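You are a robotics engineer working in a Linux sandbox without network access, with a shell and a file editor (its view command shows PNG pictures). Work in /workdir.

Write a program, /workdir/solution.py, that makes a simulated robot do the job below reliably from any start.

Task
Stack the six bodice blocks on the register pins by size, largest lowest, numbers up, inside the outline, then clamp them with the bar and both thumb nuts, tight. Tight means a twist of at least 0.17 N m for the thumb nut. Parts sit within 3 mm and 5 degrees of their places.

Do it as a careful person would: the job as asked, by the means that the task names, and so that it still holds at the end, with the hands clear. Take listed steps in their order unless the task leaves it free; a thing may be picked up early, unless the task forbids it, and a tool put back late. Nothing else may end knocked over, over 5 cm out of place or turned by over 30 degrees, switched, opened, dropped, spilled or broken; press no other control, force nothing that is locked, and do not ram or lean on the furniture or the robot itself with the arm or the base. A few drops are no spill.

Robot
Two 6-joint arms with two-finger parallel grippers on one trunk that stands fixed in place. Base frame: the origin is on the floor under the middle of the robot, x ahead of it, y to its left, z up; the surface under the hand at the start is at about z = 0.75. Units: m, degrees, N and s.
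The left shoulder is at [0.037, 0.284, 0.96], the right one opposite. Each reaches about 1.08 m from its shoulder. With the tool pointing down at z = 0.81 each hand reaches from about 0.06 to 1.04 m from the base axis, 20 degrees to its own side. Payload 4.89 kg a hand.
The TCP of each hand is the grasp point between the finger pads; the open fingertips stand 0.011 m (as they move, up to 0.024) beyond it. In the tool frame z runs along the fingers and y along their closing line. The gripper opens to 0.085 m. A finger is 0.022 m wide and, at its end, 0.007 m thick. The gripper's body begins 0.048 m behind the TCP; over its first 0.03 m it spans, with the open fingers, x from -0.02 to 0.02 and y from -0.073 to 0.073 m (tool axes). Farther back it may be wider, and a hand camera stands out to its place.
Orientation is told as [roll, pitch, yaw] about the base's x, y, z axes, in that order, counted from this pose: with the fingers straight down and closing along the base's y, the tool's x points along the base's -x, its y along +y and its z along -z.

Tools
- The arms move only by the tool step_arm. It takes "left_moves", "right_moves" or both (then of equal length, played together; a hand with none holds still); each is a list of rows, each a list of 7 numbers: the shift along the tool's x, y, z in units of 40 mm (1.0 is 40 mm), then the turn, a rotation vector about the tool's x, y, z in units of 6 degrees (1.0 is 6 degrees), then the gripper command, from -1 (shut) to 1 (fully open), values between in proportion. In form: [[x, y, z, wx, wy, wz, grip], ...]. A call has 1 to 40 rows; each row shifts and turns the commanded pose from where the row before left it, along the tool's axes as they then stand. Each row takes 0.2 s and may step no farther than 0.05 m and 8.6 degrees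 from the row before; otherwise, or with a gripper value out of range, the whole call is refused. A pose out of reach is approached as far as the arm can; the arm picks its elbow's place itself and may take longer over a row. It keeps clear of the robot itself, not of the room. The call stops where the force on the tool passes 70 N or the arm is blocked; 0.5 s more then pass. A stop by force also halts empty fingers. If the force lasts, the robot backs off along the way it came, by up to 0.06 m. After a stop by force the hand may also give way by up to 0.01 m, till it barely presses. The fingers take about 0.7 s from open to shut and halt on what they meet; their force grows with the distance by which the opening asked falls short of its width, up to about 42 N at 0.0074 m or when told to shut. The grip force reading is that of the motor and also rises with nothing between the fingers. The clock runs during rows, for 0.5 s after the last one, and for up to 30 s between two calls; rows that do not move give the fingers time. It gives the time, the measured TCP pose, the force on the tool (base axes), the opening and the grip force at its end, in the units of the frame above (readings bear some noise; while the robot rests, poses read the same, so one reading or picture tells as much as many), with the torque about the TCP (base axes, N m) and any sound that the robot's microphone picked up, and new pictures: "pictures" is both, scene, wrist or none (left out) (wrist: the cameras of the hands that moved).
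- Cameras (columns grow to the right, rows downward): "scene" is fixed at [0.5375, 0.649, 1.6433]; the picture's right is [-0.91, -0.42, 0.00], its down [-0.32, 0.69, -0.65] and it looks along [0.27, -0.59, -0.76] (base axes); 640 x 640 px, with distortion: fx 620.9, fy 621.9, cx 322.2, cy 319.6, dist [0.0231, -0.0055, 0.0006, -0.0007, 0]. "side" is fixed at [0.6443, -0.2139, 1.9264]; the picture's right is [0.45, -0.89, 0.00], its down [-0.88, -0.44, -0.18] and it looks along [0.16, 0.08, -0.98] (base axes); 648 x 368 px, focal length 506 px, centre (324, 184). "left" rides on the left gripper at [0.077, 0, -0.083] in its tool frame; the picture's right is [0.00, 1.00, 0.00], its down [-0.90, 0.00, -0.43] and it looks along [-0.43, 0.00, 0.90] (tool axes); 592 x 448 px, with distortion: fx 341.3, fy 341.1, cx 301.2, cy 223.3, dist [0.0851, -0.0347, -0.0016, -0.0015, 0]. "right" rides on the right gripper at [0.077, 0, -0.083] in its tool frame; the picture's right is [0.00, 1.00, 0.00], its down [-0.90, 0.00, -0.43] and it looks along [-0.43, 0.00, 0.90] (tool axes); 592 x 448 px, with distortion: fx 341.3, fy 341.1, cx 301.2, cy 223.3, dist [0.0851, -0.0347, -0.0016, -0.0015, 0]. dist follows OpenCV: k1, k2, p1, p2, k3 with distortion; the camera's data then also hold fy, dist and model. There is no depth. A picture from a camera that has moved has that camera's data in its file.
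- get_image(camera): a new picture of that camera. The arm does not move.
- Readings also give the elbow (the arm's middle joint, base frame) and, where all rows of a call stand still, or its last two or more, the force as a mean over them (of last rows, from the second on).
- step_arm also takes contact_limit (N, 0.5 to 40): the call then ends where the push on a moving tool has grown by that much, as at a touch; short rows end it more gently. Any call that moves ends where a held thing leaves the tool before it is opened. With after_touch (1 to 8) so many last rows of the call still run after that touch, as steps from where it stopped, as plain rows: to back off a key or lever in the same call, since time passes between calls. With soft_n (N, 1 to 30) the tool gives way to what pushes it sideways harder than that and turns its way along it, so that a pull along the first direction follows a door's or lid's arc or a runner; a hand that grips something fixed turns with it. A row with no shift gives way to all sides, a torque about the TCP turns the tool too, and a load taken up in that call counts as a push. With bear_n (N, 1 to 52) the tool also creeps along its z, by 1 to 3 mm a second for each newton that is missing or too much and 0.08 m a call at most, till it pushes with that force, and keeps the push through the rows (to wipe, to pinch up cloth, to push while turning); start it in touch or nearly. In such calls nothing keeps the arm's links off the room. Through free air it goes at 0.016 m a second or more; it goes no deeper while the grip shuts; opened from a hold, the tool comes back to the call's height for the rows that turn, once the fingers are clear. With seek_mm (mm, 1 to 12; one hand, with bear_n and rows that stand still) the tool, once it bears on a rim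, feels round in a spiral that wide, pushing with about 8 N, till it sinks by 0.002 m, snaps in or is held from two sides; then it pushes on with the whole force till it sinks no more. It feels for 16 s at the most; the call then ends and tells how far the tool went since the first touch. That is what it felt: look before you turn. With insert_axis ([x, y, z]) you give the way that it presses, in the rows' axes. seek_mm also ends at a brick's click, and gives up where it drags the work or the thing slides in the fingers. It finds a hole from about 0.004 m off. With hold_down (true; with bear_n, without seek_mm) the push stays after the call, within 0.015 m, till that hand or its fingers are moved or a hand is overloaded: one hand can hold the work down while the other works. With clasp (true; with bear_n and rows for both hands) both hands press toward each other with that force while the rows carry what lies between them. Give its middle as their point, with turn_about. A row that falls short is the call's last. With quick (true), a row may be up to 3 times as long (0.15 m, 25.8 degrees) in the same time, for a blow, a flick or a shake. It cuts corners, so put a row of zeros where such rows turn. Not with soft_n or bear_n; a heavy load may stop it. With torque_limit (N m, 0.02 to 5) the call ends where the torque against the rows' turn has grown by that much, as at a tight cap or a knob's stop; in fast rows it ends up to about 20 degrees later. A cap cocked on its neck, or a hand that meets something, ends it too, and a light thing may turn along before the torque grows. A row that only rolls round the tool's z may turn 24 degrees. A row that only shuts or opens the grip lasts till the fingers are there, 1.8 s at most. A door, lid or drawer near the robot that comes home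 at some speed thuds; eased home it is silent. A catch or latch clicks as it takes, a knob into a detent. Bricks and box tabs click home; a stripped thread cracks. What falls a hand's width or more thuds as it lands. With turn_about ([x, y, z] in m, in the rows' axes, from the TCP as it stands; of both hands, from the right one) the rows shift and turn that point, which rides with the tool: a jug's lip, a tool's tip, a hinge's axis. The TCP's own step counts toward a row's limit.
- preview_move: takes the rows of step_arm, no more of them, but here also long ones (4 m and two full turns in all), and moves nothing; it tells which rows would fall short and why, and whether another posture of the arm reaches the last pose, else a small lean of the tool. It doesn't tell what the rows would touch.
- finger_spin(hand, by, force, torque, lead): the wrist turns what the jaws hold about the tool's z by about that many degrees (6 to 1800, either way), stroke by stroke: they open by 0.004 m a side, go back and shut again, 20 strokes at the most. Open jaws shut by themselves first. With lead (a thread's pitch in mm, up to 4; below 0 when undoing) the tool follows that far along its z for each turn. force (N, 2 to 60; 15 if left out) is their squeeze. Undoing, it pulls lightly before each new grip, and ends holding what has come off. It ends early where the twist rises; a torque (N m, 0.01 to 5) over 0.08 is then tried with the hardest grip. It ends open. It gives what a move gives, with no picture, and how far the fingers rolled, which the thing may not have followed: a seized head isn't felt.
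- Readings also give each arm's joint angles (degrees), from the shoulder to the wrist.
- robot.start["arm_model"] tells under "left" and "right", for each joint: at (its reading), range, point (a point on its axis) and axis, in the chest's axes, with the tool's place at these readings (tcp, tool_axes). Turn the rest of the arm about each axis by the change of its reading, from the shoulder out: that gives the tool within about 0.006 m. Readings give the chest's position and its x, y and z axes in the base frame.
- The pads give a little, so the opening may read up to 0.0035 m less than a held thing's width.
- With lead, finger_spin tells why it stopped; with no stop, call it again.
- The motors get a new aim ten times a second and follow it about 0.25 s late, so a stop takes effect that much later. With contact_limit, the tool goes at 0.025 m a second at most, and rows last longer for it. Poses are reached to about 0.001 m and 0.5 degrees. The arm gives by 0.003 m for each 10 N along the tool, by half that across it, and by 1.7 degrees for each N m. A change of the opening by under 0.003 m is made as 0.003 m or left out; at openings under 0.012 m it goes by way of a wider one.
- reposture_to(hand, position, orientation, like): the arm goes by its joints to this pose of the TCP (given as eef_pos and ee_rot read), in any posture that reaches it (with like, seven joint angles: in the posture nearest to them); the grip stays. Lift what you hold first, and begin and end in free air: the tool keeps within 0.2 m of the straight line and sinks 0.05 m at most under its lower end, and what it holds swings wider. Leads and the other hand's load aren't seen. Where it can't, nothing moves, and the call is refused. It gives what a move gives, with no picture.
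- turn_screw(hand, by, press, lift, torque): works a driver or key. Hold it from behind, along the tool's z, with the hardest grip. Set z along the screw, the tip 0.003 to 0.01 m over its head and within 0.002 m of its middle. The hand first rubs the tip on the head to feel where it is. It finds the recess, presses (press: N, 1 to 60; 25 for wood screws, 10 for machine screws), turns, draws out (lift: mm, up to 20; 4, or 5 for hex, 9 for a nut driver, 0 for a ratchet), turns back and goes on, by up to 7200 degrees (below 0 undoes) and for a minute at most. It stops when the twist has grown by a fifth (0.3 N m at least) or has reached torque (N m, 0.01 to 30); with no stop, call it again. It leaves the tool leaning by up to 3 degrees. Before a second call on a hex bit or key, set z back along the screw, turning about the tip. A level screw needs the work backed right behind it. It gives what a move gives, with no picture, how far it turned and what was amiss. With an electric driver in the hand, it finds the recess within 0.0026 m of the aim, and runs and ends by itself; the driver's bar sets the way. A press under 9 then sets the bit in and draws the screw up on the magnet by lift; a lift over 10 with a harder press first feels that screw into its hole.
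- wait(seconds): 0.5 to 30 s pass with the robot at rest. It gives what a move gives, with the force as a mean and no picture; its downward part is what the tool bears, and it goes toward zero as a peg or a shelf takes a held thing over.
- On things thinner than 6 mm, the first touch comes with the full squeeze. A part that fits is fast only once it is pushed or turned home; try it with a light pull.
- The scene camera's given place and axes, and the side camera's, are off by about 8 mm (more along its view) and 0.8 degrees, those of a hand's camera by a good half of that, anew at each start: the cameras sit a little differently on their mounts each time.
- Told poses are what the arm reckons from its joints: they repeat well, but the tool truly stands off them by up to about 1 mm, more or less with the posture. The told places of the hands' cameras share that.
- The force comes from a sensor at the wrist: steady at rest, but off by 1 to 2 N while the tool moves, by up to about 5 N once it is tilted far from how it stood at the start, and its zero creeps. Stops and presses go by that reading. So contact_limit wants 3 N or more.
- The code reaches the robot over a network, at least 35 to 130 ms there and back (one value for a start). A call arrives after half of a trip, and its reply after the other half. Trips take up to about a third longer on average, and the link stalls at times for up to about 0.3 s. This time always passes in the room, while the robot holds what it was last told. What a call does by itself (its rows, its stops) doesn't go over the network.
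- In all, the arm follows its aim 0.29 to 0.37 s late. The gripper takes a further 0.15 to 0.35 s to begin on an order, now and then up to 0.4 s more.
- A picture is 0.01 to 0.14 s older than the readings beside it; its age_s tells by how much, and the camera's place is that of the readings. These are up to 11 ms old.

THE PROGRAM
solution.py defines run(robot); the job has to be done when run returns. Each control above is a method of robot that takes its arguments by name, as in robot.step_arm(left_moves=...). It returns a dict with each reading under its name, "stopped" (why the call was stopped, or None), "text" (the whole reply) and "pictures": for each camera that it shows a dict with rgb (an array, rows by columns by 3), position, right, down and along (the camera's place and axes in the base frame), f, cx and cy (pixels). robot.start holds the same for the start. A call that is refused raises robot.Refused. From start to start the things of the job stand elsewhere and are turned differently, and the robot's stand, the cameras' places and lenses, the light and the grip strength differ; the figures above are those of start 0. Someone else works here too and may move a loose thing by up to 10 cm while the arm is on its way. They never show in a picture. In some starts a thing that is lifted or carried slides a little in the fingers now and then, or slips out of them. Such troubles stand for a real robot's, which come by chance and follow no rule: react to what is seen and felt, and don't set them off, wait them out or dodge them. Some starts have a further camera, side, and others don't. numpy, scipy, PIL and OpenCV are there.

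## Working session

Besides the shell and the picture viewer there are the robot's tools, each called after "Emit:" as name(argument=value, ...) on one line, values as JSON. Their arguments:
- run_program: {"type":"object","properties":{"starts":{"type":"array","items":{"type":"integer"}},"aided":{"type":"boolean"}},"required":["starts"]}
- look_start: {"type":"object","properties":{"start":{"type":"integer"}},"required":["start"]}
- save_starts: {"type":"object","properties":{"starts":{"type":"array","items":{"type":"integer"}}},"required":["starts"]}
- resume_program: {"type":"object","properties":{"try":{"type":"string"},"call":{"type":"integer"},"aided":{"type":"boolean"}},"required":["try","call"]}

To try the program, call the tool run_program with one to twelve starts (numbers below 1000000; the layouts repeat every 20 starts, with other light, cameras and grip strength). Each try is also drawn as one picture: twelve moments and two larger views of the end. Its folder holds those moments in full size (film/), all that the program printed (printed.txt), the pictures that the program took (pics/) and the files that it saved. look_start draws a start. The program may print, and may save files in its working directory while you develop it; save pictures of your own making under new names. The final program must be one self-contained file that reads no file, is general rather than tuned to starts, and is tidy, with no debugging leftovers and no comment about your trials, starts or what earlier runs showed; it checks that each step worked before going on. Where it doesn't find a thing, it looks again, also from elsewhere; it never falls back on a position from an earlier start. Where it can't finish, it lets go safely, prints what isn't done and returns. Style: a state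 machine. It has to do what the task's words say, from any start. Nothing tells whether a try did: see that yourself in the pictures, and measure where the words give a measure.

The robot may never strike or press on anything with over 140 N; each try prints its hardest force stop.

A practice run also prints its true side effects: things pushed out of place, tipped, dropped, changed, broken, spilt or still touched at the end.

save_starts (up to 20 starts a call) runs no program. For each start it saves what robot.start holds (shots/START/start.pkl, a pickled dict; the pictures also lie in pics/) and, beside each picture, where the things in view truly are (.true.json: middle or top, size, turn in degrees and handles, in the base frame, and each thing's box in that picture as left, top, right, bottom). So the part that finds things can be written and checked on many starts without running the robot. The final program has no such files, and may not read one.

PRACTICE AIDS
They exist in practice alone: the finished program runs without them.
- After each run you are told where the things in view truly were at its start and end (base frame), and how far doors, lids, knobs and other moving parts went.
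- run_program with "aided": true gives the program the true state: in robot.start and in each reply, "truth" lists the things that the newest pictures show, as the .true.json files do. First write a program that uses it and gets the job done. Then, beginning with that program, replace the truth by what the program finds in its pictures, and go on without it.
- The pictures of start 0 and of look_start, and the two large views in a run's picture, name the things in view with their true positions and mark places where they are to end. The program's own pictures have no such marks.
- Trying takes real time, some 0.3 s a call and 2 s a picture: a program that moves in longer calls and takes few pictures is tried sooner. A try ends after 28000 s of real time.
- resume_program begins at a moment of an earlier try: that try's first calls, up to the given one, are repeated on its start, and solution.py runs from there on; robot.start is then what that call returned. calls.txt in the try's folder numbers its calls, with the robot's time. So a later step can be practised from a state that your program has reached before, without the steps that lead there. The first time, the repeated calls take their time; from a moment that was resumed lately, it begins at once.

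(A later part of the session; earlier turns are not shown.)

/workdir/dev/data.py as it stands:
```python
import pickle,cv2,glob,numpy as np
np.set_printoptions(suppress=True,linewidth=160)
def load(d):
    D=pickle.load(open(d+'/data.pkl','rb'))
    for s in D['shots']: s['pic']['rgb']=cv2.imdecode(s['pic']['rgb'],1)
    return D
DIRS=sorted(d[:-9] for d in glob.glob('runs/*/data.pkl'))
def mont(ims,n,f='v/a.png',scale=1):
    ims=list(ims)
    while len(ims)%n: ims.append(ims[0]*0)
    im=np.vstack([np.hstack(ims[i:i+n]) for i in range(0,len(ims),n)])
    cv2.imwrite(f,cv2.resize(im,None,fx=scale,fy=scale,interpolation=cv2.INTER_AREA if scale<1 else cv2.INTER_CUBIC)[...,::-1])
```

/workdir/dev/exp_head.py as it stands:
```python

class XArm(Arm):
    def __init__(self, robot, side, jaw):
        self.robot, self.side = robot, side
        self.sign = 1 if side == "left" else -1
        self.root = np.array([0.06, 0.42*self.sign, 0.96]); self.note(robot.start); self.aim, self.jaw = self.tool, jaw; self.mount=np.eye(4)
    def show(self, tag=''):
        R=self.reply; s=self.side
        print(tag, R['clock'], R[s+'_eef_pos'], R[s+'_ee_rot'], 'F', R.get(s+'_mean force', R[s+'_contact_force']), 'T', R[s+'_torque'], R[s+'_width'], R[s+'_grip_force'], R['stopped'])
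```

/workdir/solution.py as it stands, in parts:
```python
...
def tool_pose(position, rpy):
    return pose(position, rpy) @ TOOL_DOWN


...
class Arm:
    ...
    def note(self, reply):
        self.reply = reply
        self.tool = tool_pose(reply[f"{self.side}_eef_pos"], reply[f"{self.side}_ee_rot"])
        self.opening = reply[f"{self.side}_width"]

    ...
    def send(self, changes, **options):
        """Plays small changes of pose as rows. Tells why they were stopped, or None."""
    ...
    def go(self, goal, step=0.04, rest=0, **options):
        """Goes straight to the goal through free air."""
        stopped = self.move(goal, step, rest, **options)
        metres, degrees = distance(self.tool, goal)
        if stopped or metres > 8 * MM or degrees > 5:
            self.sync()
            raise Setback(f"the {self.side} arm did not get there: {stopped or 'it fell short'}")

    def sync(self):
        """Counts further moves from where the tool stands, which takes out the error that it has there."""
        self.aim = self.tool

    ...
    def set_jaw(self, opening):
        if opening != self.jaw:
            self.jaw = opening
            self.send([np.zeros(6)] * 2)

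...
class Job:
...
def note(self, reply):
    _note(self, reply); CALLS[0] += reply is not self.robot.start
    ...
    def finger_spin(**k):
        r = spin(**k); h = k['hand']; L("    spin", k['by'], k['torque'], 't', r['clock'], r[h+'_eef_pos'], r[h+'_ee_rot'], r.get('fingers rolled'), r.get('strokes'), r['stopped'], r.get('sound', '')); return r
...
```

Emit:
run_program(starts=[101,103,106,114,115,119])

```text
start 101: the program ran to its end; ended at 442 s after 213 calls; force stops 0; side effects: none; picture: runs/016_start101/film.png
truly, at the start (base frame, m): register plate middle [0.829, 0.19, 0.785], turned -98.0 degrees; bodice block middle [0.872, 0.431, 0.77], turned -89.0 degrees; bodice block middle [0.829, 0.05, 0.77], turned -92.0 degrees; bodice block middle [0.878, 0.343, 0.77], turned -85.0 degrees; bodice block middle [0.827, -0.134, 0.77], turned -91.0 degrees; bodice block middle [0.861, 0.527, 0.77], turned -84.0 degrees; bodice block middle [0.826, -0.038, 0.77], turned -87.0 degrees; clamp bar middle [0.768, 0.384, 0.771], turned 4.0 degrees; thumb nut middle [0.707, 0.095, 0.766], turned 170.0 degrees; thumb nut middle [0.678, -0.025, 0.762], turned -92.0 degrees; top rail middle [0.738, -0.325, 0.772], turned -90.0 degrees; binding reel middle [0.841, -0.296, 0.786], turned 0.0 degrees; binding reel middle [0.841, -0.242, 0.786], turned 0.0 degrees; binding reel middle [0.841, -0.35, 0.786], turned 0.0 degrees; reel parts board middle [0.798, -0.35, 0.758], turned -90.0 degrees; end knob middle [0.738, -0.468, 0.769], turned -90.0 degrees
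truly, at the end (base frame, m): register plate middle [0.829, 0.19, 0.785], turned -98.0 degrees; bodice block middle [0.837, 0.189, 0.769], turned -98.0 degrees; bodice block middle [0.836, 0.191, 0.775], turned -98.0 degrees; bodice block middle [0.836, 0.19, 0.781], turned -98.0 degrees; bodice block middle [0.835, 0.191, 0.787], turned -99.0 degrees; bodice block middle [0.835, 0.192, 0.793], turned -98.0 degrees; bodice block middle [0.835, 0.194, 0.799], turned -98.0 degrees; clamp bar middle [0.768, 0.384, 0.771], turned 4.0 degrees; thumb nut middle [0.707, 0.095, 0.766], turned 170.0 degrees; thumb nut middle [0.678, -0.025, 0.762], turned -92.0 degrees; end knob middle [0.738, -0.468, 0.769], turned -90.0 degrees; top rail middle [0.738, -0.325, 0.772], turned -90.0 degrees
pick: the left arm did not get there: stopped in row 5 (left hand): the held thing left the tool; the commanded pose is now the measured one
find: there is no way to take the clamp bar
find: there is no way to take the clamp bar
find: there is no way to take the clamp bar
find: there is no way to take the clamp bar
find: there is no way to take the clamp bar
find: there is no way to take the clamp bar
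Not done: clamp bar is not in place; first thumb nut is not in place; second thumb nut is not in place; first thumb nut is not tight; second thumb nut is not tight

start 103: the program ran to its end; ended at 617 s after 306 calls; force stops 0; side effects: none; picture: runs/016_start103/film.png
truly, at the start (base frame, m): register plate middle [0.725, 0.135, 0.785], turned -89.0 degrees; bodice block middle [0.723, 0.368, 0.77], turned -94.0 degrees; bodice block middle [0.729, 0.0, 0.77], turned -92.0 degrees; bodice block middle [0.721, 0.28, 0.77], turned -90.0 degrees; bodice block middle [0.727, -0.184, 0.77], turned -91.0 degrees; bodice block middle [0.721, 0.465, 0.77], turned -89.0 degrees; bodice block middle [0.726, -0.088, 0.77], turned -87.0 degrees; clamp bar middle [0.615, 0.331, 0.771], turned -1.0 degrees; thumb nut middle [0.618, 0.018, 0.766], turned 165.0 degrees; thumb nut middle [0.584, -0.06, 0.76], turned -51.0 degrees; top rail middle [0.638, -0.375, 0.772], turned -90.0 degrees; nut parts board middle [0.698, -0.092, 0.758], turned -90.0 degrees; binding reel middle [0.741, -0.292, 0.786], turned 0.0 degrees; binding reel middle [0.741, -0.346, 0.786], turned 0.0 degrees; reel parts board middle [0.698, -0.4, 0.758], turned -90.0 degrees; binding reel middle [0.741, -0.4, 0.786], turned 0.0 degrees
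truly, at the end (base frame, m): register plate middle [0.725, 0.135, 0.785], turned -89.0 degrees; bodice block middle [0.733, 0.135, 0.769], turned -88.0 degrees; bodice block middle [0.733, 0.136, 0.775], turned -89.0 degrees; bodice block middle [0.732, 0.136, 0.781], turned -89.0 degrees; bodice block middle [0.731, 0.137, 0.787], turned -88.0 degrees; bodice block middle [0.731, 0.137, 0.793], turned -88.0 degrees; bodice block middle [0.729, 0.138, 0.799], turned -88.0 degrees; clamp bar middle [0.722, 0.144, 0.806], turned -88.0 degrees; thumb nut middle [0.618, 0.018, 0.766], turned 165.0 degrees; thumb nut middle [0.586, -0.06, 0.761], turned -50.0 degrees; end knob middle [0.638, -0.518, 0.769], turned -90.0 degrees; top rail middle [0.638, -0.375, 0.772], turned -90.0 degrees; binding reel middle [0.741, -0.508, 0.786], turned 0.0 degrees; binding reel middle [0.741, -0.454, 0.786], turned 0.0 degrees; reel parts board middle [0.698, -0.4, 0.758], turned -90.0 degrees; binding reel middle [0.741, -0.4, 0.786], turned 0.0 degrees
Not done: first thumb nut is not in place; second thumb nut is not in place; first thumb nut is not tight; second thumb nut is not tight

start 106: the program ran to its end; ended at 1304 s after 334 calls; force stops 0; side effects: none; picture: runs/016_start106/film.png
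truly, at the start (base frame, m): register plate middle [0.815, 0.093, 0.785], turned -92.0 degrees; bodice block middle [0.909, 0.329, 0.77], turned -92.0 degrees; bodice block middle [0.829, -0.05, 0.77], turned -92.0 degrees; bodice block middle [0.91, 0.241, 0.77], turned -88.0 degrees; bodice block middle [0.827, -0.234, 0.77], turned -91.0 degrees; bodice block middle [0.905, 0.426, 0.77], turned -87.0 degrees; bodice block middle [0.826, -0.138, 0.77], turned -87.0 degrees; clamp bar middle [0.803, 0.289, 0.771], turned 1.0 degrees; thumb nut middle [0.702, 0.006, 0.761], turned -158.0 degrees; thumb nut middle [0.723, -0.188, 0.766], turned 124.0 degrees; top rail middle [0.738, -0.425, 0.772], turned -90.0 degrees; binding reel middle [0.841, -0.342, 0.786], turned 0.0 degrees; binding reel middle [0.841, -0.396, 0.786], turned 0.0 degrees; reel parts board middle [0.798, -0.45, 0.758], turned -90.0 degrees; binding reel middle [0.841, -0.45, 0.786], turned 0.0 degrees; nut parts board middle [0.798, -0.142, 0.758], turned -90.0 degrees
truly, at the end (base frame, m): register plate middle [0.815, 0.093, 0.785], turned -93.0 degrees; bodice block middle [0.823, 0.093, 0.769], turned -92.0 degrees; bodice block middle [0.823, 0.093, 0.775], turned -92.0 degrees; bodice block middle [0.821, 0.094, 0.781], turned -94.0 degrees; bodice block middle [0.821, 0.094, 0.787], turned -92.0 degrees; bodice block middle [0.821, 0.096, 0.793], turned -93.0 degrees; bodice block middle [0.82, 0.096, 0.799], turned -93.0 degrees; clamp bar middle [0.813, 0.103, 0.806], turned -93.0 degrees; thumb nut middle [0.785, 0.104, 0.817], turned 91.0 degrees; thumb nut middle [0.723, -0.188, 0.766], turned 124.0 degrees; top rail middle [0.738, -0.425, 0.772], turned -90.0 degrees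; end knob middle [0.738, -0.568, 0.769], turned -90.0 degrees; reel parts board middle [0.798, -0.45, 0.758], turned -90.0 degrees
Not done: second thumb nut is not in place; first thumb nut is not tight; second thumb nut is not tight

start 114: the program ran to its end; ended at 488 s after 193 calls; force stops 0; side effects: none; picture: runs/016_start114/film.png
truly, at the start (base frame, m): register plate middle [0.908, 0.192, 0.785], turned 87.0 degrees; bodice block middle [0.798, 0.443, 0.77], turned -93.0 degrees; bodice block middle [0.779, 0.05, 0.77], turned -92.0 degrees; bodice block middle [0.797, 0.354, 0.77], turned -89.0 degrees; bodice block middle [0.777, -0.134, 0.77], turned -91.0 degrees; bodice block middle [0.796, 0.539, 0.77], turned -88.0 degrees; bodice block middle [0.776, -0.038, 0.77], turned -87.0 degrees; clamp bar middle [0.691, 0.404, 0.771], turned 0.0 degrees; thumb nut middle [0.672, 0.043, 0.766], turned -90.0 degrees; thumb nut middle [0.62, 0.041, 0.757], turned -86.0 degrees; top rail middle [0.688, -0.325, 0.772], turned -90.0 degrees; binding reel middle [0.791, -0.242, 0.786], turned 0.0 degrees; binding reel middle [0.791, -0.296, 0.786], turned 0.0 degrees; binding reel middle [0.791, -0.35, 0.786], turned 0.0 degrees; reel parts board middle [0.748, -0.35, 0.758], turned -90.0 degrees; end knob middle [0.688, -0.468, 0.769], turned -90.0 degrees
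truly, at the end (base frame, m): register plate middle [0.908, 0.192, 0.785], turned 87.0 degrees; bodice block middle [0.901, 0.192, 0.769], turned 87.0 degrees; bodice block middle [0.901, 0.192, 0.775], turned 87.0 degrees; bodice block middle [0.792, 0.377, 0.767], turned -62.0 degrees; bodice block middle [0.777, -0.134, 0.77], turned -91.0 degrees; bodice block middle [0.796, 0.539, 0.77], turned -88.0 degrees; bodice block middle [0.776, -0.038, 0.77], turned -87.0 degrees; clamp bar middle [0.691, 0.404, 0.771], turned 0.0 degrees; thumb nut middle [0.672, 0.043, 0.766], turned -90.0 degrees; thumb nut middle [0.62, 0.041, 0.757], turned -86.0 degrees; end knob middle [0.688, -0.468, 0.769], turned -90.0 degrees; top rail middle [0.688, -0.325, 0.772], turned -90.0 degrees; binding reel middle [0.791, -0.458, 0.786], turned 0.0 degrees; bar parts board middle [0.766, 0.444, 0.758], turned -90.0 degrees; binding reel middle [0.791, -0.404, 0.786], turned 0.0 degrees; reel parts board middle [0.748, -0.35, 0.758], turned -90.0 degrees
pick: the left arm did not get there: stopped in row 5 (left hand): the held thing left the tool; the commanded pose is now the measured one
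find: the block 14 is not to be seen
find: there is no way to take the block 14
find: there is no way to take the block 14
find: there is no way to take the block 14
Not done: block 14 is not in place; block 12 is not in place; block 10 is not in place; block 8 is not in place; clamp bar is not in place; first thumb nut is not in place; second thumb nut is not in place; first thumb nut is not tight; second thumb nut is not tight

start 115: the program ran to its end; ended at 1169 s after 380 calls; force stops 0; side effects: none; picture: runs/016_start115/film.png
truly, at the start (base frame, m): register plate middle [0.791, 0.238, 0.785], turned 86.0 degrees; bodice block middle [0.832, 0.467, 0.77], turned -95.0 degrees; bodice block middle [0.829, 0.1, 0.77], turned -92.0 degrees; bodice block middle [0.829, 0.378, 0.77], turned -91.0 degrees; bodice block middle [0.827, -0.084, 0.77], turned -91.0 degrees; bodice block middle [0.831, 0.563, 0.77], turned -90.0 degrees; bodice block middle [0.826, 0.012, 0.77], turned -87.0 degrees; clamp bar middle [0.724, 0.431, 0.771], turned -2.0 degrees; thumb nut middle [0.685, 0.033, 0.761], turned -69.0 degrees; thumb nut middle [0.741, -0.057, 0.766], turned -94.0 degrees; bar parts board middle [0.8, 0.469, 0.758], turned -92.0 degrees; top rail middle [0.738, -0.275, 0.772], turned -90.0 degrees; binding reel middle [0.841, -0.192, 0.786], turned 0.0 degrees; binding reel middle [0.841, -0.246, 0.786], turned 0.0 degrees; binding reel middle [0.841, -0.3, 0.786], turned 0.0 degrees; reel parts board middle [0.798, -0.3, 0.758], turned -90.0 degrees
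truly, at the end (base frame, m): register plate middle [0.791, 0.238, 0.785], turned 85.0 degrees; bodice block middle [0.782, 0.238, 0.769], turned 85.0 degrees; bodice block middle [0.783, 0.238, 0.775], turned 86.0 degrees; bodice block middle [0.785, 0.237, 0.781], turned 85.0 degrees; bodice block middle [0.784, 0.236, 0.787], turned 86.0 degrees; bodice block middle [0.785, 0.235, 0.793], turned 86.0 degrees; bodice block middle [0.785, 0.235, 0.799], turned 86.0 degrees; clamp bar middle [0.793, 0.227, 0.806], turned -94.0 degrees; thumb nut middle [0.82, 0.225, 0.817], turned 103.0 degrees; thumb nut middle [0.766, 0.229, 0.817], turned -80.0 degrees; end knob middle [0.738, -0.418, 0.769], turned -90.0 degrees; bar parts board middle [0.8, 0.469, 0.758], turned -92.0 degrees; top rail middle [0.738, -0.275, 0.772], turned -90.0 degrees
Done: the stack is clamped and both nuts are tight.

start 119: the program ran to its end; ended at 914 s after 315 calls; force stops 0; side effects: none; picture: runs/016_start119/film.png
truly, at the start (base frame, m): register plate middle [0.735, 0.089, 0.785], turned -93.0 degrees; bodice block middle [0.775, 0.33, 0.77], turned -97.0 degrees; bodice block middle [0.729, -0.05, 0.77], turned -92.0 degrees; bodice block middle [0.768, 0.242, 0.77], turned -93.0 degrees; bodice block middle [0.727, -0.234, 0.77], turned -91.0 degrees; bodice block middle [0.779, 0.426, 0.77], turned -92.0 degrees; bodice block middle [0.726, -0.138, 0.77], turned -87.0 degrees; clamp bar middle [0.665, 0.299, 0.771], turned -4.0 degrees; thumb nut middle [0.622, -0.057, 0.766], turned -90.0 degrees; thumb nut middle [0.578, -0.201, 0.762], turned 95.0 degrees; binding reel middle [0.741, -0.342, 0.786], turned 0.0 degrees; bar parts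 board middle [0.743, 0.333, 0.758], turned -94.0 degrees; binding reel middle [0.741, -0.396, 0.786], turned 0.0 degrees; top rail middle [0.638, -0.425, 0.772], turned -90.0 degrees; binding reel middle [0.741, -0.45, 0.786], turned 0.0 degrees; nut parts board middle [0.698, -0.142, 0.758], turned -90.0 degrees
truly, at the end (base frame, m): register plate middle [0.735, 0.089, 0.785], turned -93.0 degrees; bodice block middle [0.743, 0.089, 0.769], turned -92.0 degrees; bodice block middle [0.743, 0.089, 0.775], turned -92.0 degrees; bodice block middle [0.742, 0.09, 0.781], turned -93.0 degrees; bodice block middle [0.742, 0.091, 0.787], turned -92.0 degrees; bodice block middle [0.74, 0.092, 0.793], turned -93.0 degrees; bodice block middle [0.741, 0.092, 0.799], turned -93.0 degrees; clamp bar middle [0.732, 0.098, 0.806], turned -93.0 degrees; thumb nut middle [0.618, -0.093, 0.766], turned 72.0 degrees; thumb nut middle [0.706, 0.1, 0.817], turned -36.0 degrees; top rail middle [0.638, -0.425, 0.772], turned -90.0 degrees; end knob middle [0.638, -0.568, 0.769], turned -90.0 degrees; binding reel middle [0.741, -0.504, 0.786], turned 0.0 degrees; reel parts board middle [0.698, -0.45, 0.758], turned -90.0 degrees; binding reel middle [0.741, -0.45, 0.786], turned 0.0 degrees; binding reel middle [0.741, -0.558, 0.786], turned 0.0 degrees
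pick: the left arm did not get there: stopped in row 4 (left hand): the held thing left the tool; the commanded pose is now the measured one
find: there is no way to take the second thumb nut
find: there is no way to take the second thumb nut
find: there is no way to take the second thumb nut
find: there is no way to take the second thumb nut
find: there is no way to take the second thumb nut
Not done: second thumb nut is not in place; second thumb nut is not tight
```

```bash
cd /workdir && rm -rf runs/016*/pics; cat dev/show.py dev/lib.py | cut -c1-200; echo ======; awk '/FIND clamp bar/{f=1} f' runs/016_start101/log.txt | head -30 | cut -c1-230
```

```text
# usage: show.py run_dir "[idx]" [scale] [overlay]
import sys
exec(open('dev/lib.py').read())
PARTS={p.name:p for p in [PLATE]+LAYERS+NUTS}
def loadrun(d):
    S=pickle.load(open(d+'/shots.pkl','rb'))
    return S
def mk(s):
    pic=dict(s['pic']); pic['rgb']=cv2.imdecode(pic['rgb'],1)
    v=View(pic,s['tool'],s['w'],s['mount']); v.s=s; return v
if __name__=='__main__' and len(sys.argv)>2:
    S=loadrun(sys.argv[1]); ims=[]
    for i in eval(sys.argv[2]):
        v=mk(S[i]); s=S[i]; fits=[]
        if len(sys.argv)>4:
            nx=S[min(i+int(sys.argv[4]),len(S)-1)]
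            if s['held'] is not None: fits.append((PARTS[s['part']],v.tool@(nx['held'] if nx['held'] is not None else s['held'])))
            elif s['part'] in nx['where']: fits.append((PARTS[s['part']],nx['where'][s['part']]))
        im=draw(v,fits,2,False); cv2.putText(im,f"{i} {s['tag']} {s['part']}",(10,40),0,1.3,(255,0,255),3); ims.append(im)
    sc=float(sys.argv[3]) if len(sys.argv)>3 else 0.8
    mont(ims,min(len(ims),max(1,int(1800/(592*sc)))),scale=sc/2)
import glob,time
for f in sorted(glob.glob('dev/p[0-9]_*.py')): exec(open(f).read())
exec(open('dev/data.py').read())
def mkviews(shots,side,tags=None,mount=None):
    S=[s for s in shots if s['side']==side]
    if mount is None:
        ms=[told_mount(s['pic'],tool_pose(s['pos'],s['rot'])) for s in S]; mount=nudged(ms[0],np.mean([difference(m,ms[0]) for m in ms],0))
    V=[]
    for s in S:
        if tags and s['tag'] not in tags: continue
        v=View(s['pic'],tool_pose(s['pos'],s['rot']),s['w'],mount); v.s=s; V.append(v)
    return V,mount
def draw(view,fits,scale=2,mask=True):
    im=cv2.resize(view.rgb,None,fx=scale,fy=scale,interpolation=cv2.INTER_CUBIC)
    if mask: cv2.drawContours(im,cv2.findContours(cv2.resize(view.clear,None,fx=scale,fy=scale),cv2.RETR_LIST,cv2.CHAIN_APPROX_NONE)[0],-1,(0,255,255),1)
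    for part,T in fits:
        for p in view.project(apply(T,part.edges(apply(inv(T),view.eye))[0])):
            cv2.circle(im,tuple(np.rint((p+.5)*scale-.5).astype(int).tolist()),1,(255,0,255),-1)
    return im
def ps(T): return f"{(T[:3,3]*1000).round(1)} yaw {yaw_of(T):.1f} tilt {tilt_of(T):.1f}"
======
FIND clamp bar #199 t405
    fit clamp bar [84, 85] sup 0.68 h 0.69 w 0.67 vis 1.00 [768.3 384.8 775.3] yaw 4.4 tilt 1.6 d [-0.2  0.7 -2.5  0.  -1.6  0.2]
    search [84, 85] 
       clamp bar [768.3 384.7 775.3] yaw 4.4 tilt 0.1
    best_fit clamp bar [84, 85] sup 0.80 h 0.67 w 0.80 vis 1.00 [768.7 384.5 774.2] yaw 4.2 tilt 36.1 d [  0.4  -0.1  -1.1   3.3 -35.9  -0. ]
  !! Setback('there is no way to take the clamp bar')
RECOVER clamp bar #201 t410
FIND clamp bar #201 t410
    fit clamp bar [86, 87] sup 0.80 h 0.70 w 0.77 vis 1.00 [768.9 384.6 773.3] yaw 4.5 tilt 37.2 d [ 0.2  0.1 -1.  -0.3 -1.1  0. ]
  !! Setback('there is no way to take the clamp bar')
RECOVER clamp bar #203 t415
FIND clamp bar #203 t415
    fit clamp bar [88, 89] sup 0.80 h 0.68 w 0.78 vis 1.00 [768.7 384.5 774.1] yaw 4.5 tilt 36.8 d [-0.3 -0.1  0.8 -0.1  0.5 -0. ]
  !! Setback('there is no way to take the clamp bar')
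RECOVER clamp bar #205 t420
FIND clamp bar #205 t420
    fit clamp bar [90, 91] sup 0.81 h 0.69 w 0.79 vis 1.00 [768.8 384.6 773.4] yaw 4.4 tilt 36.0 d [ 0.1  0.1 -0.7 -0.   0.7 -0.1]
  !! Setback('there is no way to take the clamp bar')
RECOVER clamp bar #207 t426
FIND clamp bar #207 t426
    fit clamp bar [92, 93] sup 0.75 h 0.70 w 0.69 vis 1.00 [768.4 384.8 774.1] yaw 4.1 tilt 36.9 d [-0.4  0.2  0.7  0.7 -0.8  0.1]
  !! Setback('there is no way to take the clamp bar')
RECOVER clamp bar #209 t431
FIND clamp bar #209 t431
    fit clamp bar [94, 95] sup 0.77 h 0.66 w 0.76 vis 1.00 [768.7 384.4 773.7] yaw 4.3 tilt 35.9 d [ 0.3 -0.4 -0.3 -0.4  1.  -0.1]
  !! Setback('there is no way to take the clamp bar')
RECOVER clamp bar #211 t437
FINISH clamp bar #211 t437
```

```bash
cd /workdir && awk '/FIND first thumb/{f=1} f' runs/016_start103/log.txt | head -24 | cut -c1-230; echo ======; awk '/TIGHTEN/{f=1} f' runs/016_start106/log.txt | head -44 | cut -c1-200
```

```text
FIND first thumb nut #228 t466
    fit_nut first thumb nut [89, 90, 91, 92] sup 0.72 h 0.67 w 0.65 vis 1.00 [579.  -60.2 765.2] yaw 179.3 tilt 46.0 d [0. 0. 0. 0. 0. 0.]
    plan left rpy [  1. -21.  -0.] grip [  0.  25. 180.] [-8.   0.  12.3] joints [-37.  98.  35.] rest False cpu 1.5
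PICK first thumb nut #232 t483
    fit first thumb nut [93, 94] sup 0.67 h 0.51 w 0.66 vis 1.00 [578.8 -59.9 765.5] yaw 179.5 tilt 46.0 d [-0.1  0.3  0.3  0.   0.   0.2]
    #238 l t497 to [575.5 -60.2 779.8] el 98 err [ 0.4 -0.1  0.5  0.2  0.1 -0. ] F [0.6, -0.3, -0.3] w 0.0385 5 
PLACE first thumb nut #241 t502
    fit register plate [95, 96] sup 0.83 h 0.64 w 0.78 vis 0.92 [721.6 144.7 766.6] yaw -88.8 tilt 0.0 d [-0.2 -0.   1.3 -0.   0.  -0.1]
    best_fit first thumb nut [96] sup 0.58 h 0.55 w 0.58 vis 0.66 [738.2 205.3 871.3] yaw 166.5 tilt 8.0 d [ 1.9 -0.8  0.2  6.3 16.3  0.7]
    fit register plate [95, 96, 97] sup 0.81 h 0.61 w 0.78 vis 0.91 [721.6 144.7 766.6] yaw -88.8 tilt 0.0 d [ 0.   0.1  0.  -0.   0.  -0. ]
    best_fit first thumb nut [97] sup 0.60 h 0.31 w 0.60 vis 0.74 [690.1 145.9 845. ] yaw 166.9 tilt 21.1 d [ -4.2   1.6   3.5  -7.1 -20.1  -0. ]
    #246 l t511 to [704.7 141.5 846.2] el 52 err [-0.1 -0.2 -0.5  0.  -0.2 -0.2] F [0.3, 0.4, -0.5] w 0.0241  
    #247 l t514 to [704.7 141.5 837.2] el 53 err [-0.5  0.2  4.8  0.  -0.1 -0.2] F [0.3, 0.3, 1.4] w 0.0241 10 stopped in row 10 (left hand): the force on the tool changed by as much as was asked; the commanded pose now l
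    #248 l t515 to [704.7 141.5 848.2] el 52 err [ 1.2 -0.1 -0.3  0.  -0.2 -0.2] F [0.9, 0.8, -0.6] w 0.0241  
PLACE first thumb nut #248 t515
    fit register plate [98, 99] sup 0.84 h 0.64 w 0.80 vis 0.92 [721.7 144.9 766.3] yaw -88.7 tilt 0.0 d [ 0.1  0.2 -0.2  0.   0.   0.1]
    best_fit first thumb nut [99] sup 0.66 h 0.24 w 0.66 vis 0.75 [735.5 206.6 872.7] yaw 165.9 tilt 32.0 d [-0.3  0.2 -0.4 -1.6 -2.9 -0.8]
    fit register plate [98, 99, 100] sup 0.85 h 0.63 w 0.79 vis 0.92 [721.8 144.8 766.3] yaw -88.6 tilt 0.0 d [ 0.  -0.  -0.1 -0.   0.   0. ]
    best_fit first thumb nut [100] sup 0.65 h 0.18 w 0.65 vis 0.73 [695.9 144.  838.8] yaw 166.4 tilt 1.1 d [ 0.4  0.  -1.7  0.9  0.4  0. ]
    #255 l t527 to [705.2 141.3 847.3] el 48 err [-0.2  0.4 -0.6 -0.1  0.3 -0. ] F [0.4, 0.7, 0.4] w 0.0241  
    #256 l t529 to [705.2 141.3 838.3] el 49 err [-0.2  0.2  3.7 -0.1  0.3 -0. ] F [-0.2, 0.4, 0.0] w 0.0241 10 stopped in row 7 (left hand): the force on the tool changed by as much as was asked; the commanded pose now li
    #257 l t530 to [705.2 141.3 849.3] el 48 err [-0.3  0.2 -0.2  0.1 -0.1 -0. ] F [-0.4, 0.3, -0.1] w 0.0241  
PLACE first thumb nut #257 t530
    fit register plate [101, 102] sup 0.85 h 0.62 w 0.81 vis 0.93 [721.6 144.6 766.2] yaw -88.7 tilt 0.0 d [-0.1 -0.2 -0.1 -0.   0.  -0.1]
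======
TIGHTEN first thumb nut #245 t528
    #249 l t537 to [785.4 104.  845.6] el 64 err [-0.  -0.3 -1.3 -0.2  0.1  0.1] F [-0.1, -0.1, 0.4] w 0.038 5 
    spin 1200 0.21 t 602.0 [0.7853, 0.1041, 0.8415] [0.5, -0.2, -163.5] 1050.0 7 None 
    spin 1200 0.21 t 664.7 [0.7851, 0.1038, 0.8393] [0.1, -0.8, -163.6] 900.0 6 None 
    spin 1200 0.21 t 726.5 [0.7859, 0.1041, 0.8391] [-0.7, -0.3, -70.5] 418.0 7 the twist at the wrist rose to the torque asked for 
    spin 90 0.3 t 736.1 [0.7856, 0.1042, 0.839] [0.2, -0.7, -160.8] 90.0 2 None 
    spin 30 0.21 t 758.7 [0.786, 0.1043, 0.8395] [-0.4, -0.5, -142.9] 30.0 2 None 
    fit register plate [102, 103, 104, 105] sup 0.86 h 0.75 w 0.76 vis 1.00 [812.7 102.9 765.6] yaw -92.5 tilt 0.0 d [ 0.3  0.  -0.1  0.  -0.  -0.1]
    best_fit first thumb nut [102, 103, 104, 105] sup 0.74 h 0.86 w 0.69 vis 1.00 [785.5 104.  824. ] yaw -92.5 tilt 1.9 d [-0.2 -0.   0.4  1.5 -1.1  0. ]
TIGHTEN first thumb nut #261 t782
    #265 l t791 to [785.5 104.  839.6] el 65 err [ 0.1  0.1 -0.1 -0.1 -0.1  0.1] F [-0.3, -0.5, 0.6] w 0.0384 5 
    spin 1200 0.21 t 804.0 [0.7856, 0.1041, 0.8394] [-0.1, 0.0, -25.1] 8.0 2 the twist at the wrist rose to the torque asked for 
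    spin 90 0.3 t 813.9 [0.7859, 0.1045, 0.8393] [-0.1, 0.0, -115.0] 90.0 2 None 
    spin 30 0.21 t 820.7 [0.7861, 0.1042, 0.8394] [0.0, 0.0, -145.3] 30.0 1 None 
    fit register plate [106, 107, 108, 109] sup 0.87 h 0.76 w 0.79 vis 1.00 [812.5 102.8 765.6] yaw -92.4 tilt 0.0 d [-0.2 -0.  -0.   0.  -0.   0. ]
    best_fit first thumb nut [106, 107, 108, 109] sup 0.74 h 0.88 w 0.71 vis 1.00 [785.4 103.9 824. ] yaw -92.4 tilt 2.2 d [-0.2 -0.   0.4  1.8 -1.2 -0. ]
TIGHTEN first thumb nut #275 t844
    #279 l t853 to [785.4 103.9 839.6] el 65 err [-0.2  0.2 -0.5  0.2 -0.  -0.1] F [-0.4, -0.2, 1.0] w 0.038 5 
    spin 1200 0.21 t 883.3 [0.786, 0.1038, 0.8387] [0.0, -0.1, -27.1] 191.0 4 the twist at the wrist rose to the torque asked for 
    spin 90 0.3 t 892.6 [0.7856, 0.1038, 0.8385] [-0.1, 0.0, -117.1] 90.0 2 None 
    spin 30 0.21 t 899.2 [0.7856, 0.1039, 0.8385] [-0.1, 0.0, -147.2] 30.0 1 None 
    fit register plate [110, 111, 112, 113] sup 0.85 h 0.77 w 0.75 vis 1.00 [812.7 102.9 765.7] yaw -92.5 tilt 0.0 d [ 0.2  0.1  0.1  0.  -0.  -0.1]
    best_fit first thumb nut [110, 111, 112, 113] sup 0.74 h 0.86 w 0.70 vis 1.00 [785.5 104.  824. ] yaw -92.5 tilt 2.2 d [-0.3 -0.   0.3  2.  -0.9 -0. ]
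TIGHTEN first thumb nut #289 t922
    #293 l t932 to [785.5 104.  839.6] el 65 err [-0.1  0.3 -0.6 -0.2  0.1 -0.1] F [-1.0, -1.0, 0.5] w 0.0376 5 
    spin 1200 0.21 t 1006.8 [0.7852, 0.104, 0.8385] [0.0, -0.5, 15.3] 565.0 9 the twist at the wrist rose to the torque asked for 
    spin 90 0.3 t 1016.7 [0.7853, 0.1043, 0.8383] [0.6, -0.1, -75.1] 90.0 2 None 
    spin 30 0.21 t 1023.6 [0.7855, 0.1044, 0.8383] [0.4, 0.2, -104.8] 30.0 1 None 
    fit register plate [114, 115, 116, 117] sup 0.85 h 0.78 w 0.72 vis 1.00 [812.7 102.9 765.6] yaw -92.6 tilt 0.0 d [-0.1  0.  -0.1  0.  -0.  -0. ]
    best_fit first thumb nut [114, 115, 116, 117] sup 0.74 h 0.87 w 0.70 vis 1.00 [785.5 104.1 823.9] yaw -92.5 tilt 2.0 d [-0.2  0.   0.3  1.6 -1.2  0. ]
TIGHTEN first thumb nut #303 t1046
    #307 l t1056 to [785.5 104.1 839.5] el 65 err [ 0.1 -0.1 -0.6  0.   0.  -0.1] F [-1.1, -0.8, 1.0] w 0.0376 5 
    spin 1200 0.21 t 1122.1 [0.7857, 0.104, 0.8379] [0.0, 0.0, -165.9] 511.0 7 None 
    spin 1200 0.21 t 1167.6 [0.7856, 0.104, 0.8379] [0.1, -0.5, 77.0] 235.0 5 the twist at the wrist rose to the torque asked for 
    spin 90 0.3 t 1177.5 [0.7863, 0.1039, 0.8376] [0.2, -0.1, -13.1] 90.0 2 None 
    spin 30 0.21 t 1193.0 [0.7865, 0.1037, 0.8377] [0.2, 0.3, -47.9] 30.0 2 None 
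    fit register plate [118, 119, 120, 121] sup 0.84 h 0.69 w 0.78 vis 1.00 [812.7 102.9 765.8] yaw -92.5 tilt 0.0 d [ 0.   0.   0.1  0.  -0.   0. ]
    best_fit first thumb nut [118, 119, 120, 121] sup 0.72 h 0.84 w 0.62 vis 1.00 [785.5 104.1 824.2] yaw -92.5 tilt 2.2 d [-0.2 -0.   0.4  1.8 -1.2 -0. ]
TIGHTEN first thumb nut #318 t1214
    #322 l t1223 to [785.5 104.1 839.8] el 65 err [ 0.3 -0.1  0.3  0.1  0.1 -0. ] F [-0.5, -0.9, 1.2] w 0.0376 5 
    spin 1200 0.21 t 1259.9 [0.7859, 0.1039, 0.8401] [-0.1, -0.4, -33.3] 191.0 5 the twist at the wrist rose to the torque asked for 
    spin 90 0.3 t 1269.0 [0.7853, 0.1038, 0.84] [0.4, -0.1, -123.0] 90.0 2 None 
    spin 30 0.21 t 1275.5 [0.7853, 0.104, 0.8397] [0.5, 0.2, -153.0] 30.0 1 None 
    fit register plate [122, 123, 124, 125] sup 0.84 h 0.68 w 0.78 vis 1.00 [812.5 102.8 765.6] yaw -92.5 tilt 0.0 d [-0.2 -0.1 -0.1  0.  -0.   0. ]
```

```bash
cd /workdir && awk '/FIND block 14/{f=1} f' runs/016_start114/log.txt | head -50 | cut -c1-190; echo ======; awk '/FIND second/{f=1} f' runs/016_start119/log.txt | head -16 | cut -c1-200; python3 - <<'EOF'
import pickle
for s in (101,103,106,114,115,119):
    S=pickle.load(open(f'runs/016_start{s}/shots.pkl','rb')); print(s,len(S))
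EOF
```

```text
FIND block 14 #80 t206
    fit block 14 [44, 45] sup 0.82 h 0.58 w 0.80 vis 1.00 [788.  362.9 772.8] yaw -89.2 tilt 0.6 d [ 0.1  0.1 -0.3 -0.1 -0.6  0. ]
    plan left rpy [-0. -1.  1.] grip [ 0.  0. 90.] [ 8.7 16.4 11. ] joints [ 5. 78. -4.] rest [785.8 359.4 772.8] yaw -71.2 tilt 0.0 cpu 0.4
PICK block 14 #82 t212
    fit block 14 [46, 47] sup 0.81 h 0.59 w 0.79 vis 1.00 [788.4 363.  773. ] yaw -89.3 tilt 0.1 d [ 0.4  0.1  0.2  0.1  0.7 -0.1]
    #88 l t223 to [804.9 354.5 783.9] el 77 err [-0.2 -0.  -0.3 -0.   0.  -0. ] F [-0.5, 0.6, 0.7] w 0.0684 5 
    #91 l t229 to [804.9 354.5 885. ] el 73 err [ 0.1  0.2 -3.4 -0.2  0.2  0. ] F [0.6, 0.7, 0.6] w 0.0  stopped in row 5 (left hand): the held thing left the tool; the commanded pose is now
  !! Setback('the left arm did not get there: stopped in row 5 (left hand): the held thing left the tool; the commanded pose is now the measured one')
RECOVER block 14 #91 t229
FIND block 14 #93 t232
    fit block 14 [48, 49] sup 0.12 h 0.15 w 0.11 vis 1.00 [787.1 363.4 772.4] yaw -88.3 tilt 0.9 d [-1.6  0.2 -0.6 -0.6  0.2  1. ]
    search [48, 49]
    best_fit block 14 [48, 49] sup 0.14 h 0.30 w 0.12 vis 1.00 [789.3 365.4 774. ] yaw -84.7 tilt 32.5 d [  0.7   2.2   1.  -21.5  24.   -0.2]
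    search [50, 51, 52, 53, 54, 55, 56, 57, 58, 59, 60, 61] 
       block 12 [ 768.5 -125.6  773.5] yaw -91.2 tilt 0.0 
       block 8 [768.2 -32.  775.3] yaw -87.1 tilt 0.2 
       block 10 [787.5 545.8 774.3] yaw -88.5 tilt 0.1 
       register plate [911.7 180.8 765.8] yaw 86.7 tilt 0.0 
       clamp bar [691.6 404.9 776. ] yaw -0.4 tilt 0.1 
       block 14 [780.2 383.5 769. ] yaw -80.2 tilt 0.1
    fit block 14 [62, 63] sup 0.74 h 0.41 w 0.73 vis 1.00 [780.6 384.1 769.9] yaw -80.0 tilt 10.7 d [  0.3   0.7   0.9 -10.6   0.1   0. ]
    search [62, 63] 
       block 14 [790.3 554.9 767.7] yaw -89.1 tilt 0.6
    best_fit block 14 [62, 63] sup 0.52 h 0.39 w 0.44 vis 1.00 [789.  551.2 770.6] yaw -87.4 tilt 2.4 d [-1.3 -3.7  2.9 -1.2  1.4  1.7]
    search [64, 65, 66, 67, 68, 69, 70, 71, 72, 73, 74, 75] 
       block 12 [ 768.6 -125.7  773.4] yaw -91.1 tilt 0.0 
       block 8 [768.1 -31.7 775. ] yaw -87.1 tilt 0.2 
       clamp bar [690.9 405.7 772.6] yaw -0.3 tilt 0.0 
       block 10 [787.6 545.7 774. ] yaw -88.5 tilt 0.1 
       block 14 [780.2 384.2 774.4] yaw -79.7 tilt 0.3 
       register plate [911.3 180.6 765.7] yaw 86.7 tilt 0.1
    fit block 14 [76, 77] sup 0.75 h 0.39 w 0.73 vis 1.00 [780.2 384.4 770.3] yaw -79.9 tilt 11.1 d [  0.    0.2  -4.1 -10.9  -0.2  -0.4]
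    search [76, 77]
    best_fit block 14 [76, 77] sup 0.75 h 0.39 w 0.73 vis 1.00 [780.2 384.4 770.3] yaw -79.9 tilt 11.2 d [  0.    0.2  -4.1 -10.9  -0.2  -0.4]
    search [78, 79, 80, 81, 82, 83, 84, 85, 86, 87, 88, 89] 
       block 8 [768.2 -31.9 775. ] yaw -87.1 tilt 0.2 
       block 12 [ 768.8 -125.7  773.4] yaw -91.2 tilt 0.0 
       block 10 [787.4 546.1 774.3] yaw -88.4 tilt 0.1 
       clamp bar [691.7 405.4 774.5] yaw -0.3 tilt 0.0 
       register plate [911.5 180.7 765.7] yaw 86.7 tilt 0.1 
       block 14 [780.3 383.5 769.1] yaw -80.4 tilt 0.1
  !! Setback('the block 14 is not to be seen')
RECOVER block 14 #146 t369
FIND block 14 #146 t369
    fit block 14 [90, 91] sup 0.75 h 0.41 w 0.75 vis 1.00 [780.8 384.4 770.1] yaw -80.0 tilt 10.8 d [  0.4   1.    1.1 -10.8   0.2   0.2]
    search [90, 91] 
       block 14 [790.1 554.8 768.2] yaw -89.1 tilt 0.6
    best_fit block 14 [90, 91] sup 0.54 h 0.39 w 0.43 vis 1.00 [789.1 551.4 770.9] yaw -87.5 tilt 2.2 d [-1.  -3.4  2.7 -1.1  1.3  1.6]
    search [92, 93, 94, 95, 96, 97, 98, 99, 100, 101, 102, 103] 
       block 12 [ 768.6 -125.7  773.5] yaw -91.1 tilt 0.0 
======
FIND second thumb nut #276 t771
    fit_nut first thumb nut [109, 110, 111, 112] sup 0.86 h 0.84 w 0.81 vis 1.00 [621.9 -57.2 773.2] yaw -150.2 tilt 2.2 d [0. 0. 0. 0. 0. 0.]
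    plan left rpy [  2.   1. -30.] grip [  0.   0. 120.] [ 0.   0.  15.4] joints [-31.  78.   0.] rest False cpu 1.7
PICK second thumb nut #280 t789
    fit second thumb nut [113, 114] sup 0.79 h 0.99 w 0.77 vis 1.00 [621.8 -57.2 772.7] yaw -150.3 tilt 1.9 d [-0.  -0.1 -0.4 -0.2 -0.  -0.1]
    #286 l t802 to [621.8 -57.8 788.1] el 78 err [-0.  -0.3 -0.2  0.1 -0.  -0.3] F [0.3, -0.4, 0.3] w 0.0374 5 
    #289 l t806 to [621.8 -57.8 885. ] el 74 err [-0.5 -0.   0.   0.1 -0.  -0.3] F [0.2, -0.6, -0.3] w 0.0  stopped in row 4 (left hand): the held thing left the tool; the commanded pose is now the me
  !! Setback('the left arm did not get there: stopped in row 4 (left hand): the held thing left the tool; the commanded pose is now the measured one')
RECOVER second thumb nut #289 t806
FIND second thumb nut #290 t808
    fit_nut first thumb nut [115, 116, 117, 118] sup 0.74 h 0.43 w 0.70 vis 1.00 [617.6 -92.5 759.5] yaw 180.0 tilt 177.6 d [0. 0. 0. 0. 0. 0.]
  !! Setback('there is no way to take the second thumb nut')
RECOVER second thumb nut #295 t825
FIND second thumb nut #295 t825
    fit_nut first thumb nut [119, 120, 121, 122] sup 0.76 h 0.57 w 0.70 vis 1.00 [617.8 -92.6 759.4] yaw 180.0 tilt 178.3 d [0. 0. 0. 0. 0. 0.]
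  !! Setback('there is no way to take the second thumb nut')
101 96
103 113
106 126
114 114
115 141
119 135
```

```bash
cd /workdir && python3 dev/show.py runs/016_start114 "[62,63]" 1.3 2 && cp v/a.png v/b1.png && python3 dev/show.py runs/016_start101 "[84,85]" 1.3 2 && cp v/a.png v/b2.png && python3 dev/show.py runs/016_start103 "[93,94,96,97,99,100]" 1.0 1 && cp v/a.png v/b3.png
```

```text
(no output)
```

View /workdir/v/b1.png

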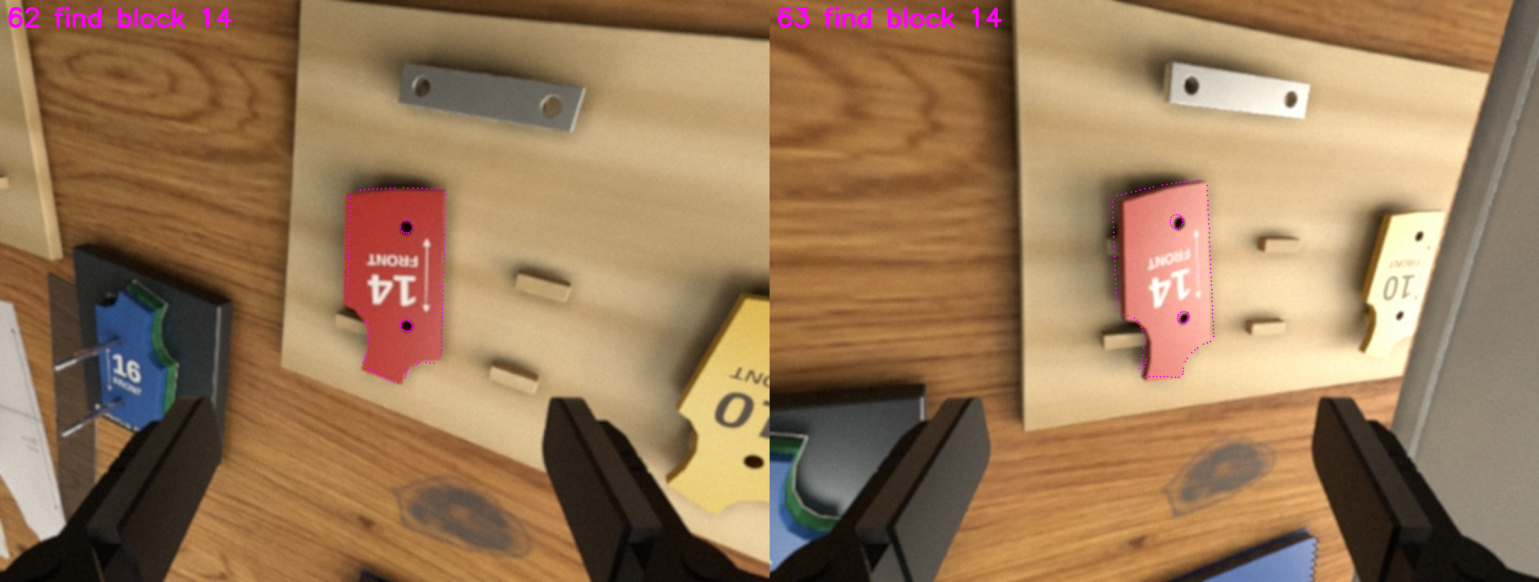

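View /workdir/v/b2.png

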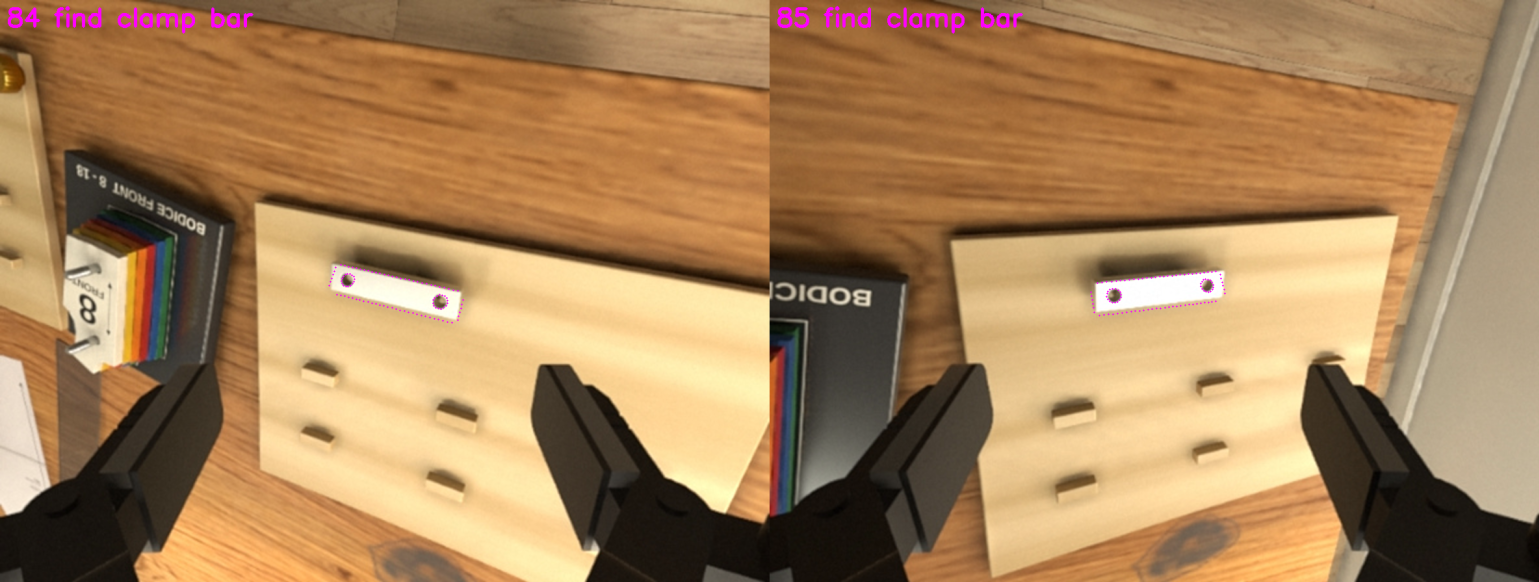

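View /workdir/v/b3.png

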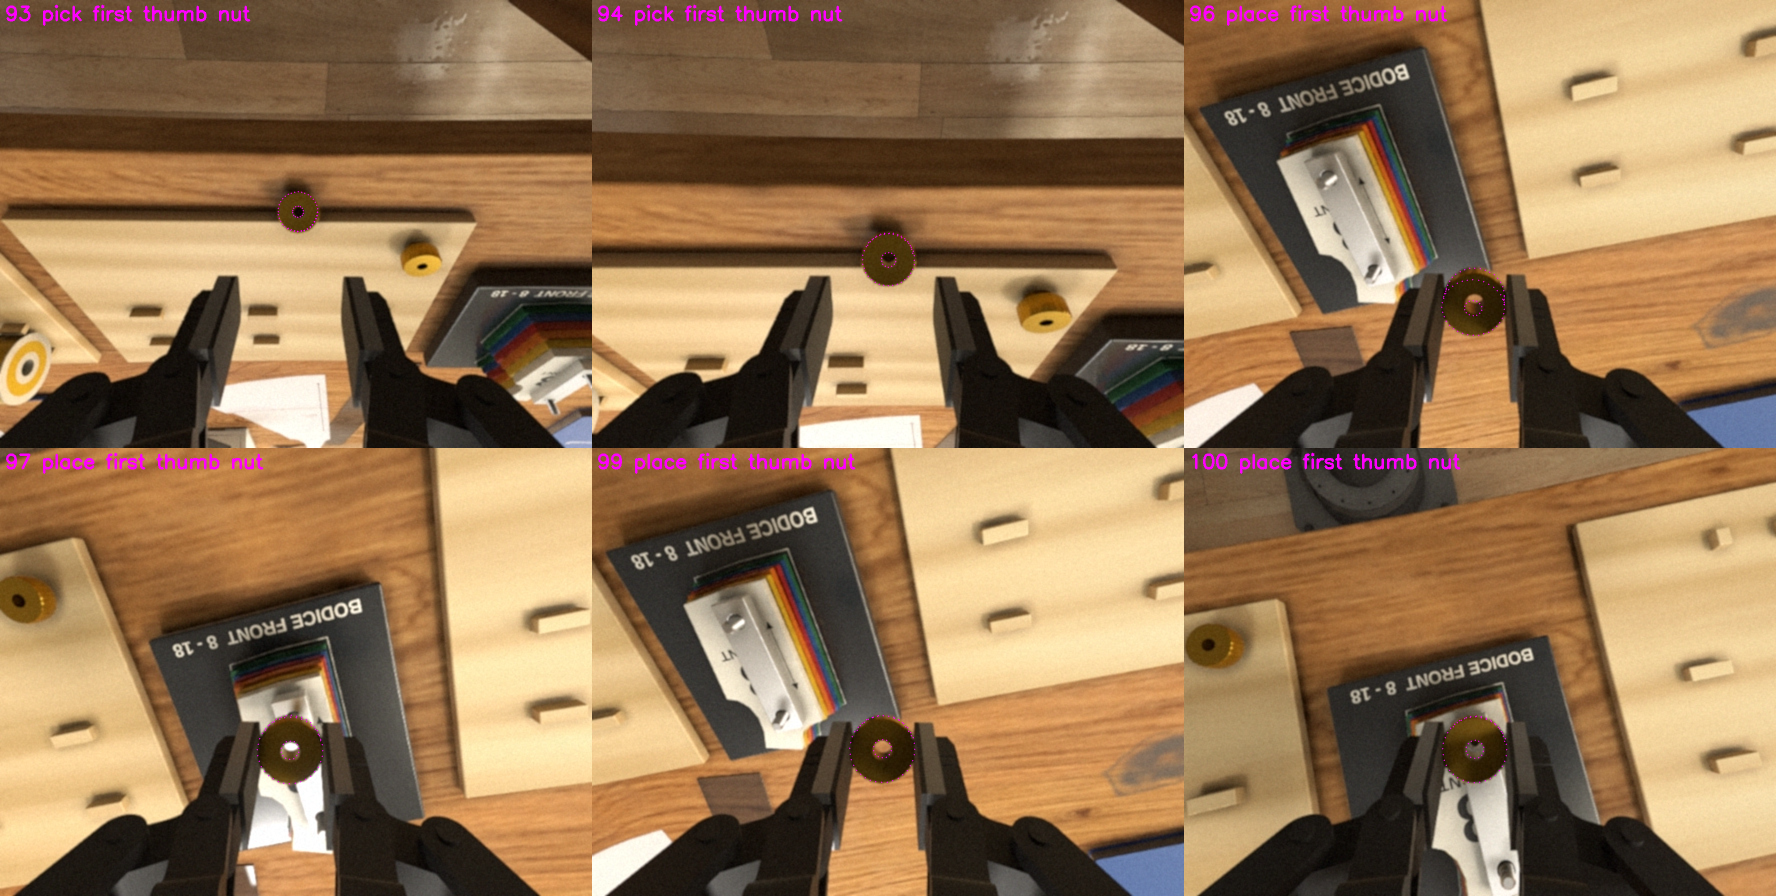

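```bash
cd /workdir && grep -n "finger_spin" runs/016_start106/calls.txt | head -3; cat dev/p[123]_*.py dev/exp_head.py > solution.py && cat >> solution.py <<'EOF'
def nut(robot):
    r=robot.get_image(camera='left')
    return [t['yaw'] for t in r.get('truth') or [] if t['name']=='thumb nut' and t['centre'][2]>0.8]
def run(robot):
    a=XArm(robot,'left',0.0357)
    for i in range(2):
        a.note(robot.finger_spin(hand='left',by=1200,lead=1.0,torque=0.03)); a.sync()
        print(a.reply['fingers rolled'], a.reply['stopped'], nut(robot))
        if a.reply['stopped']: break
    T=tool_pose([0.7855,0.104,0.8393],(0,0,100))
    a.go(T,rest=2); a.set_jaw(0); a.show('shut')
    def step(d):
        a.send([np.r_[0,0,0,0,0,np.radians(d)]])
        print(a.reply['left_ee_rot'][2], nut(robot), a.reply['left_torque'][2], a.opening, end=' | ')
    for d in [-8]*3+[4]*22: step(d)
    a.set_jaw(0.038)
EOF
```

```text
250:250 602.0 s finger_spin
251:251 664.7 s finger_spin
252:252 726.5 s finger_spin
```

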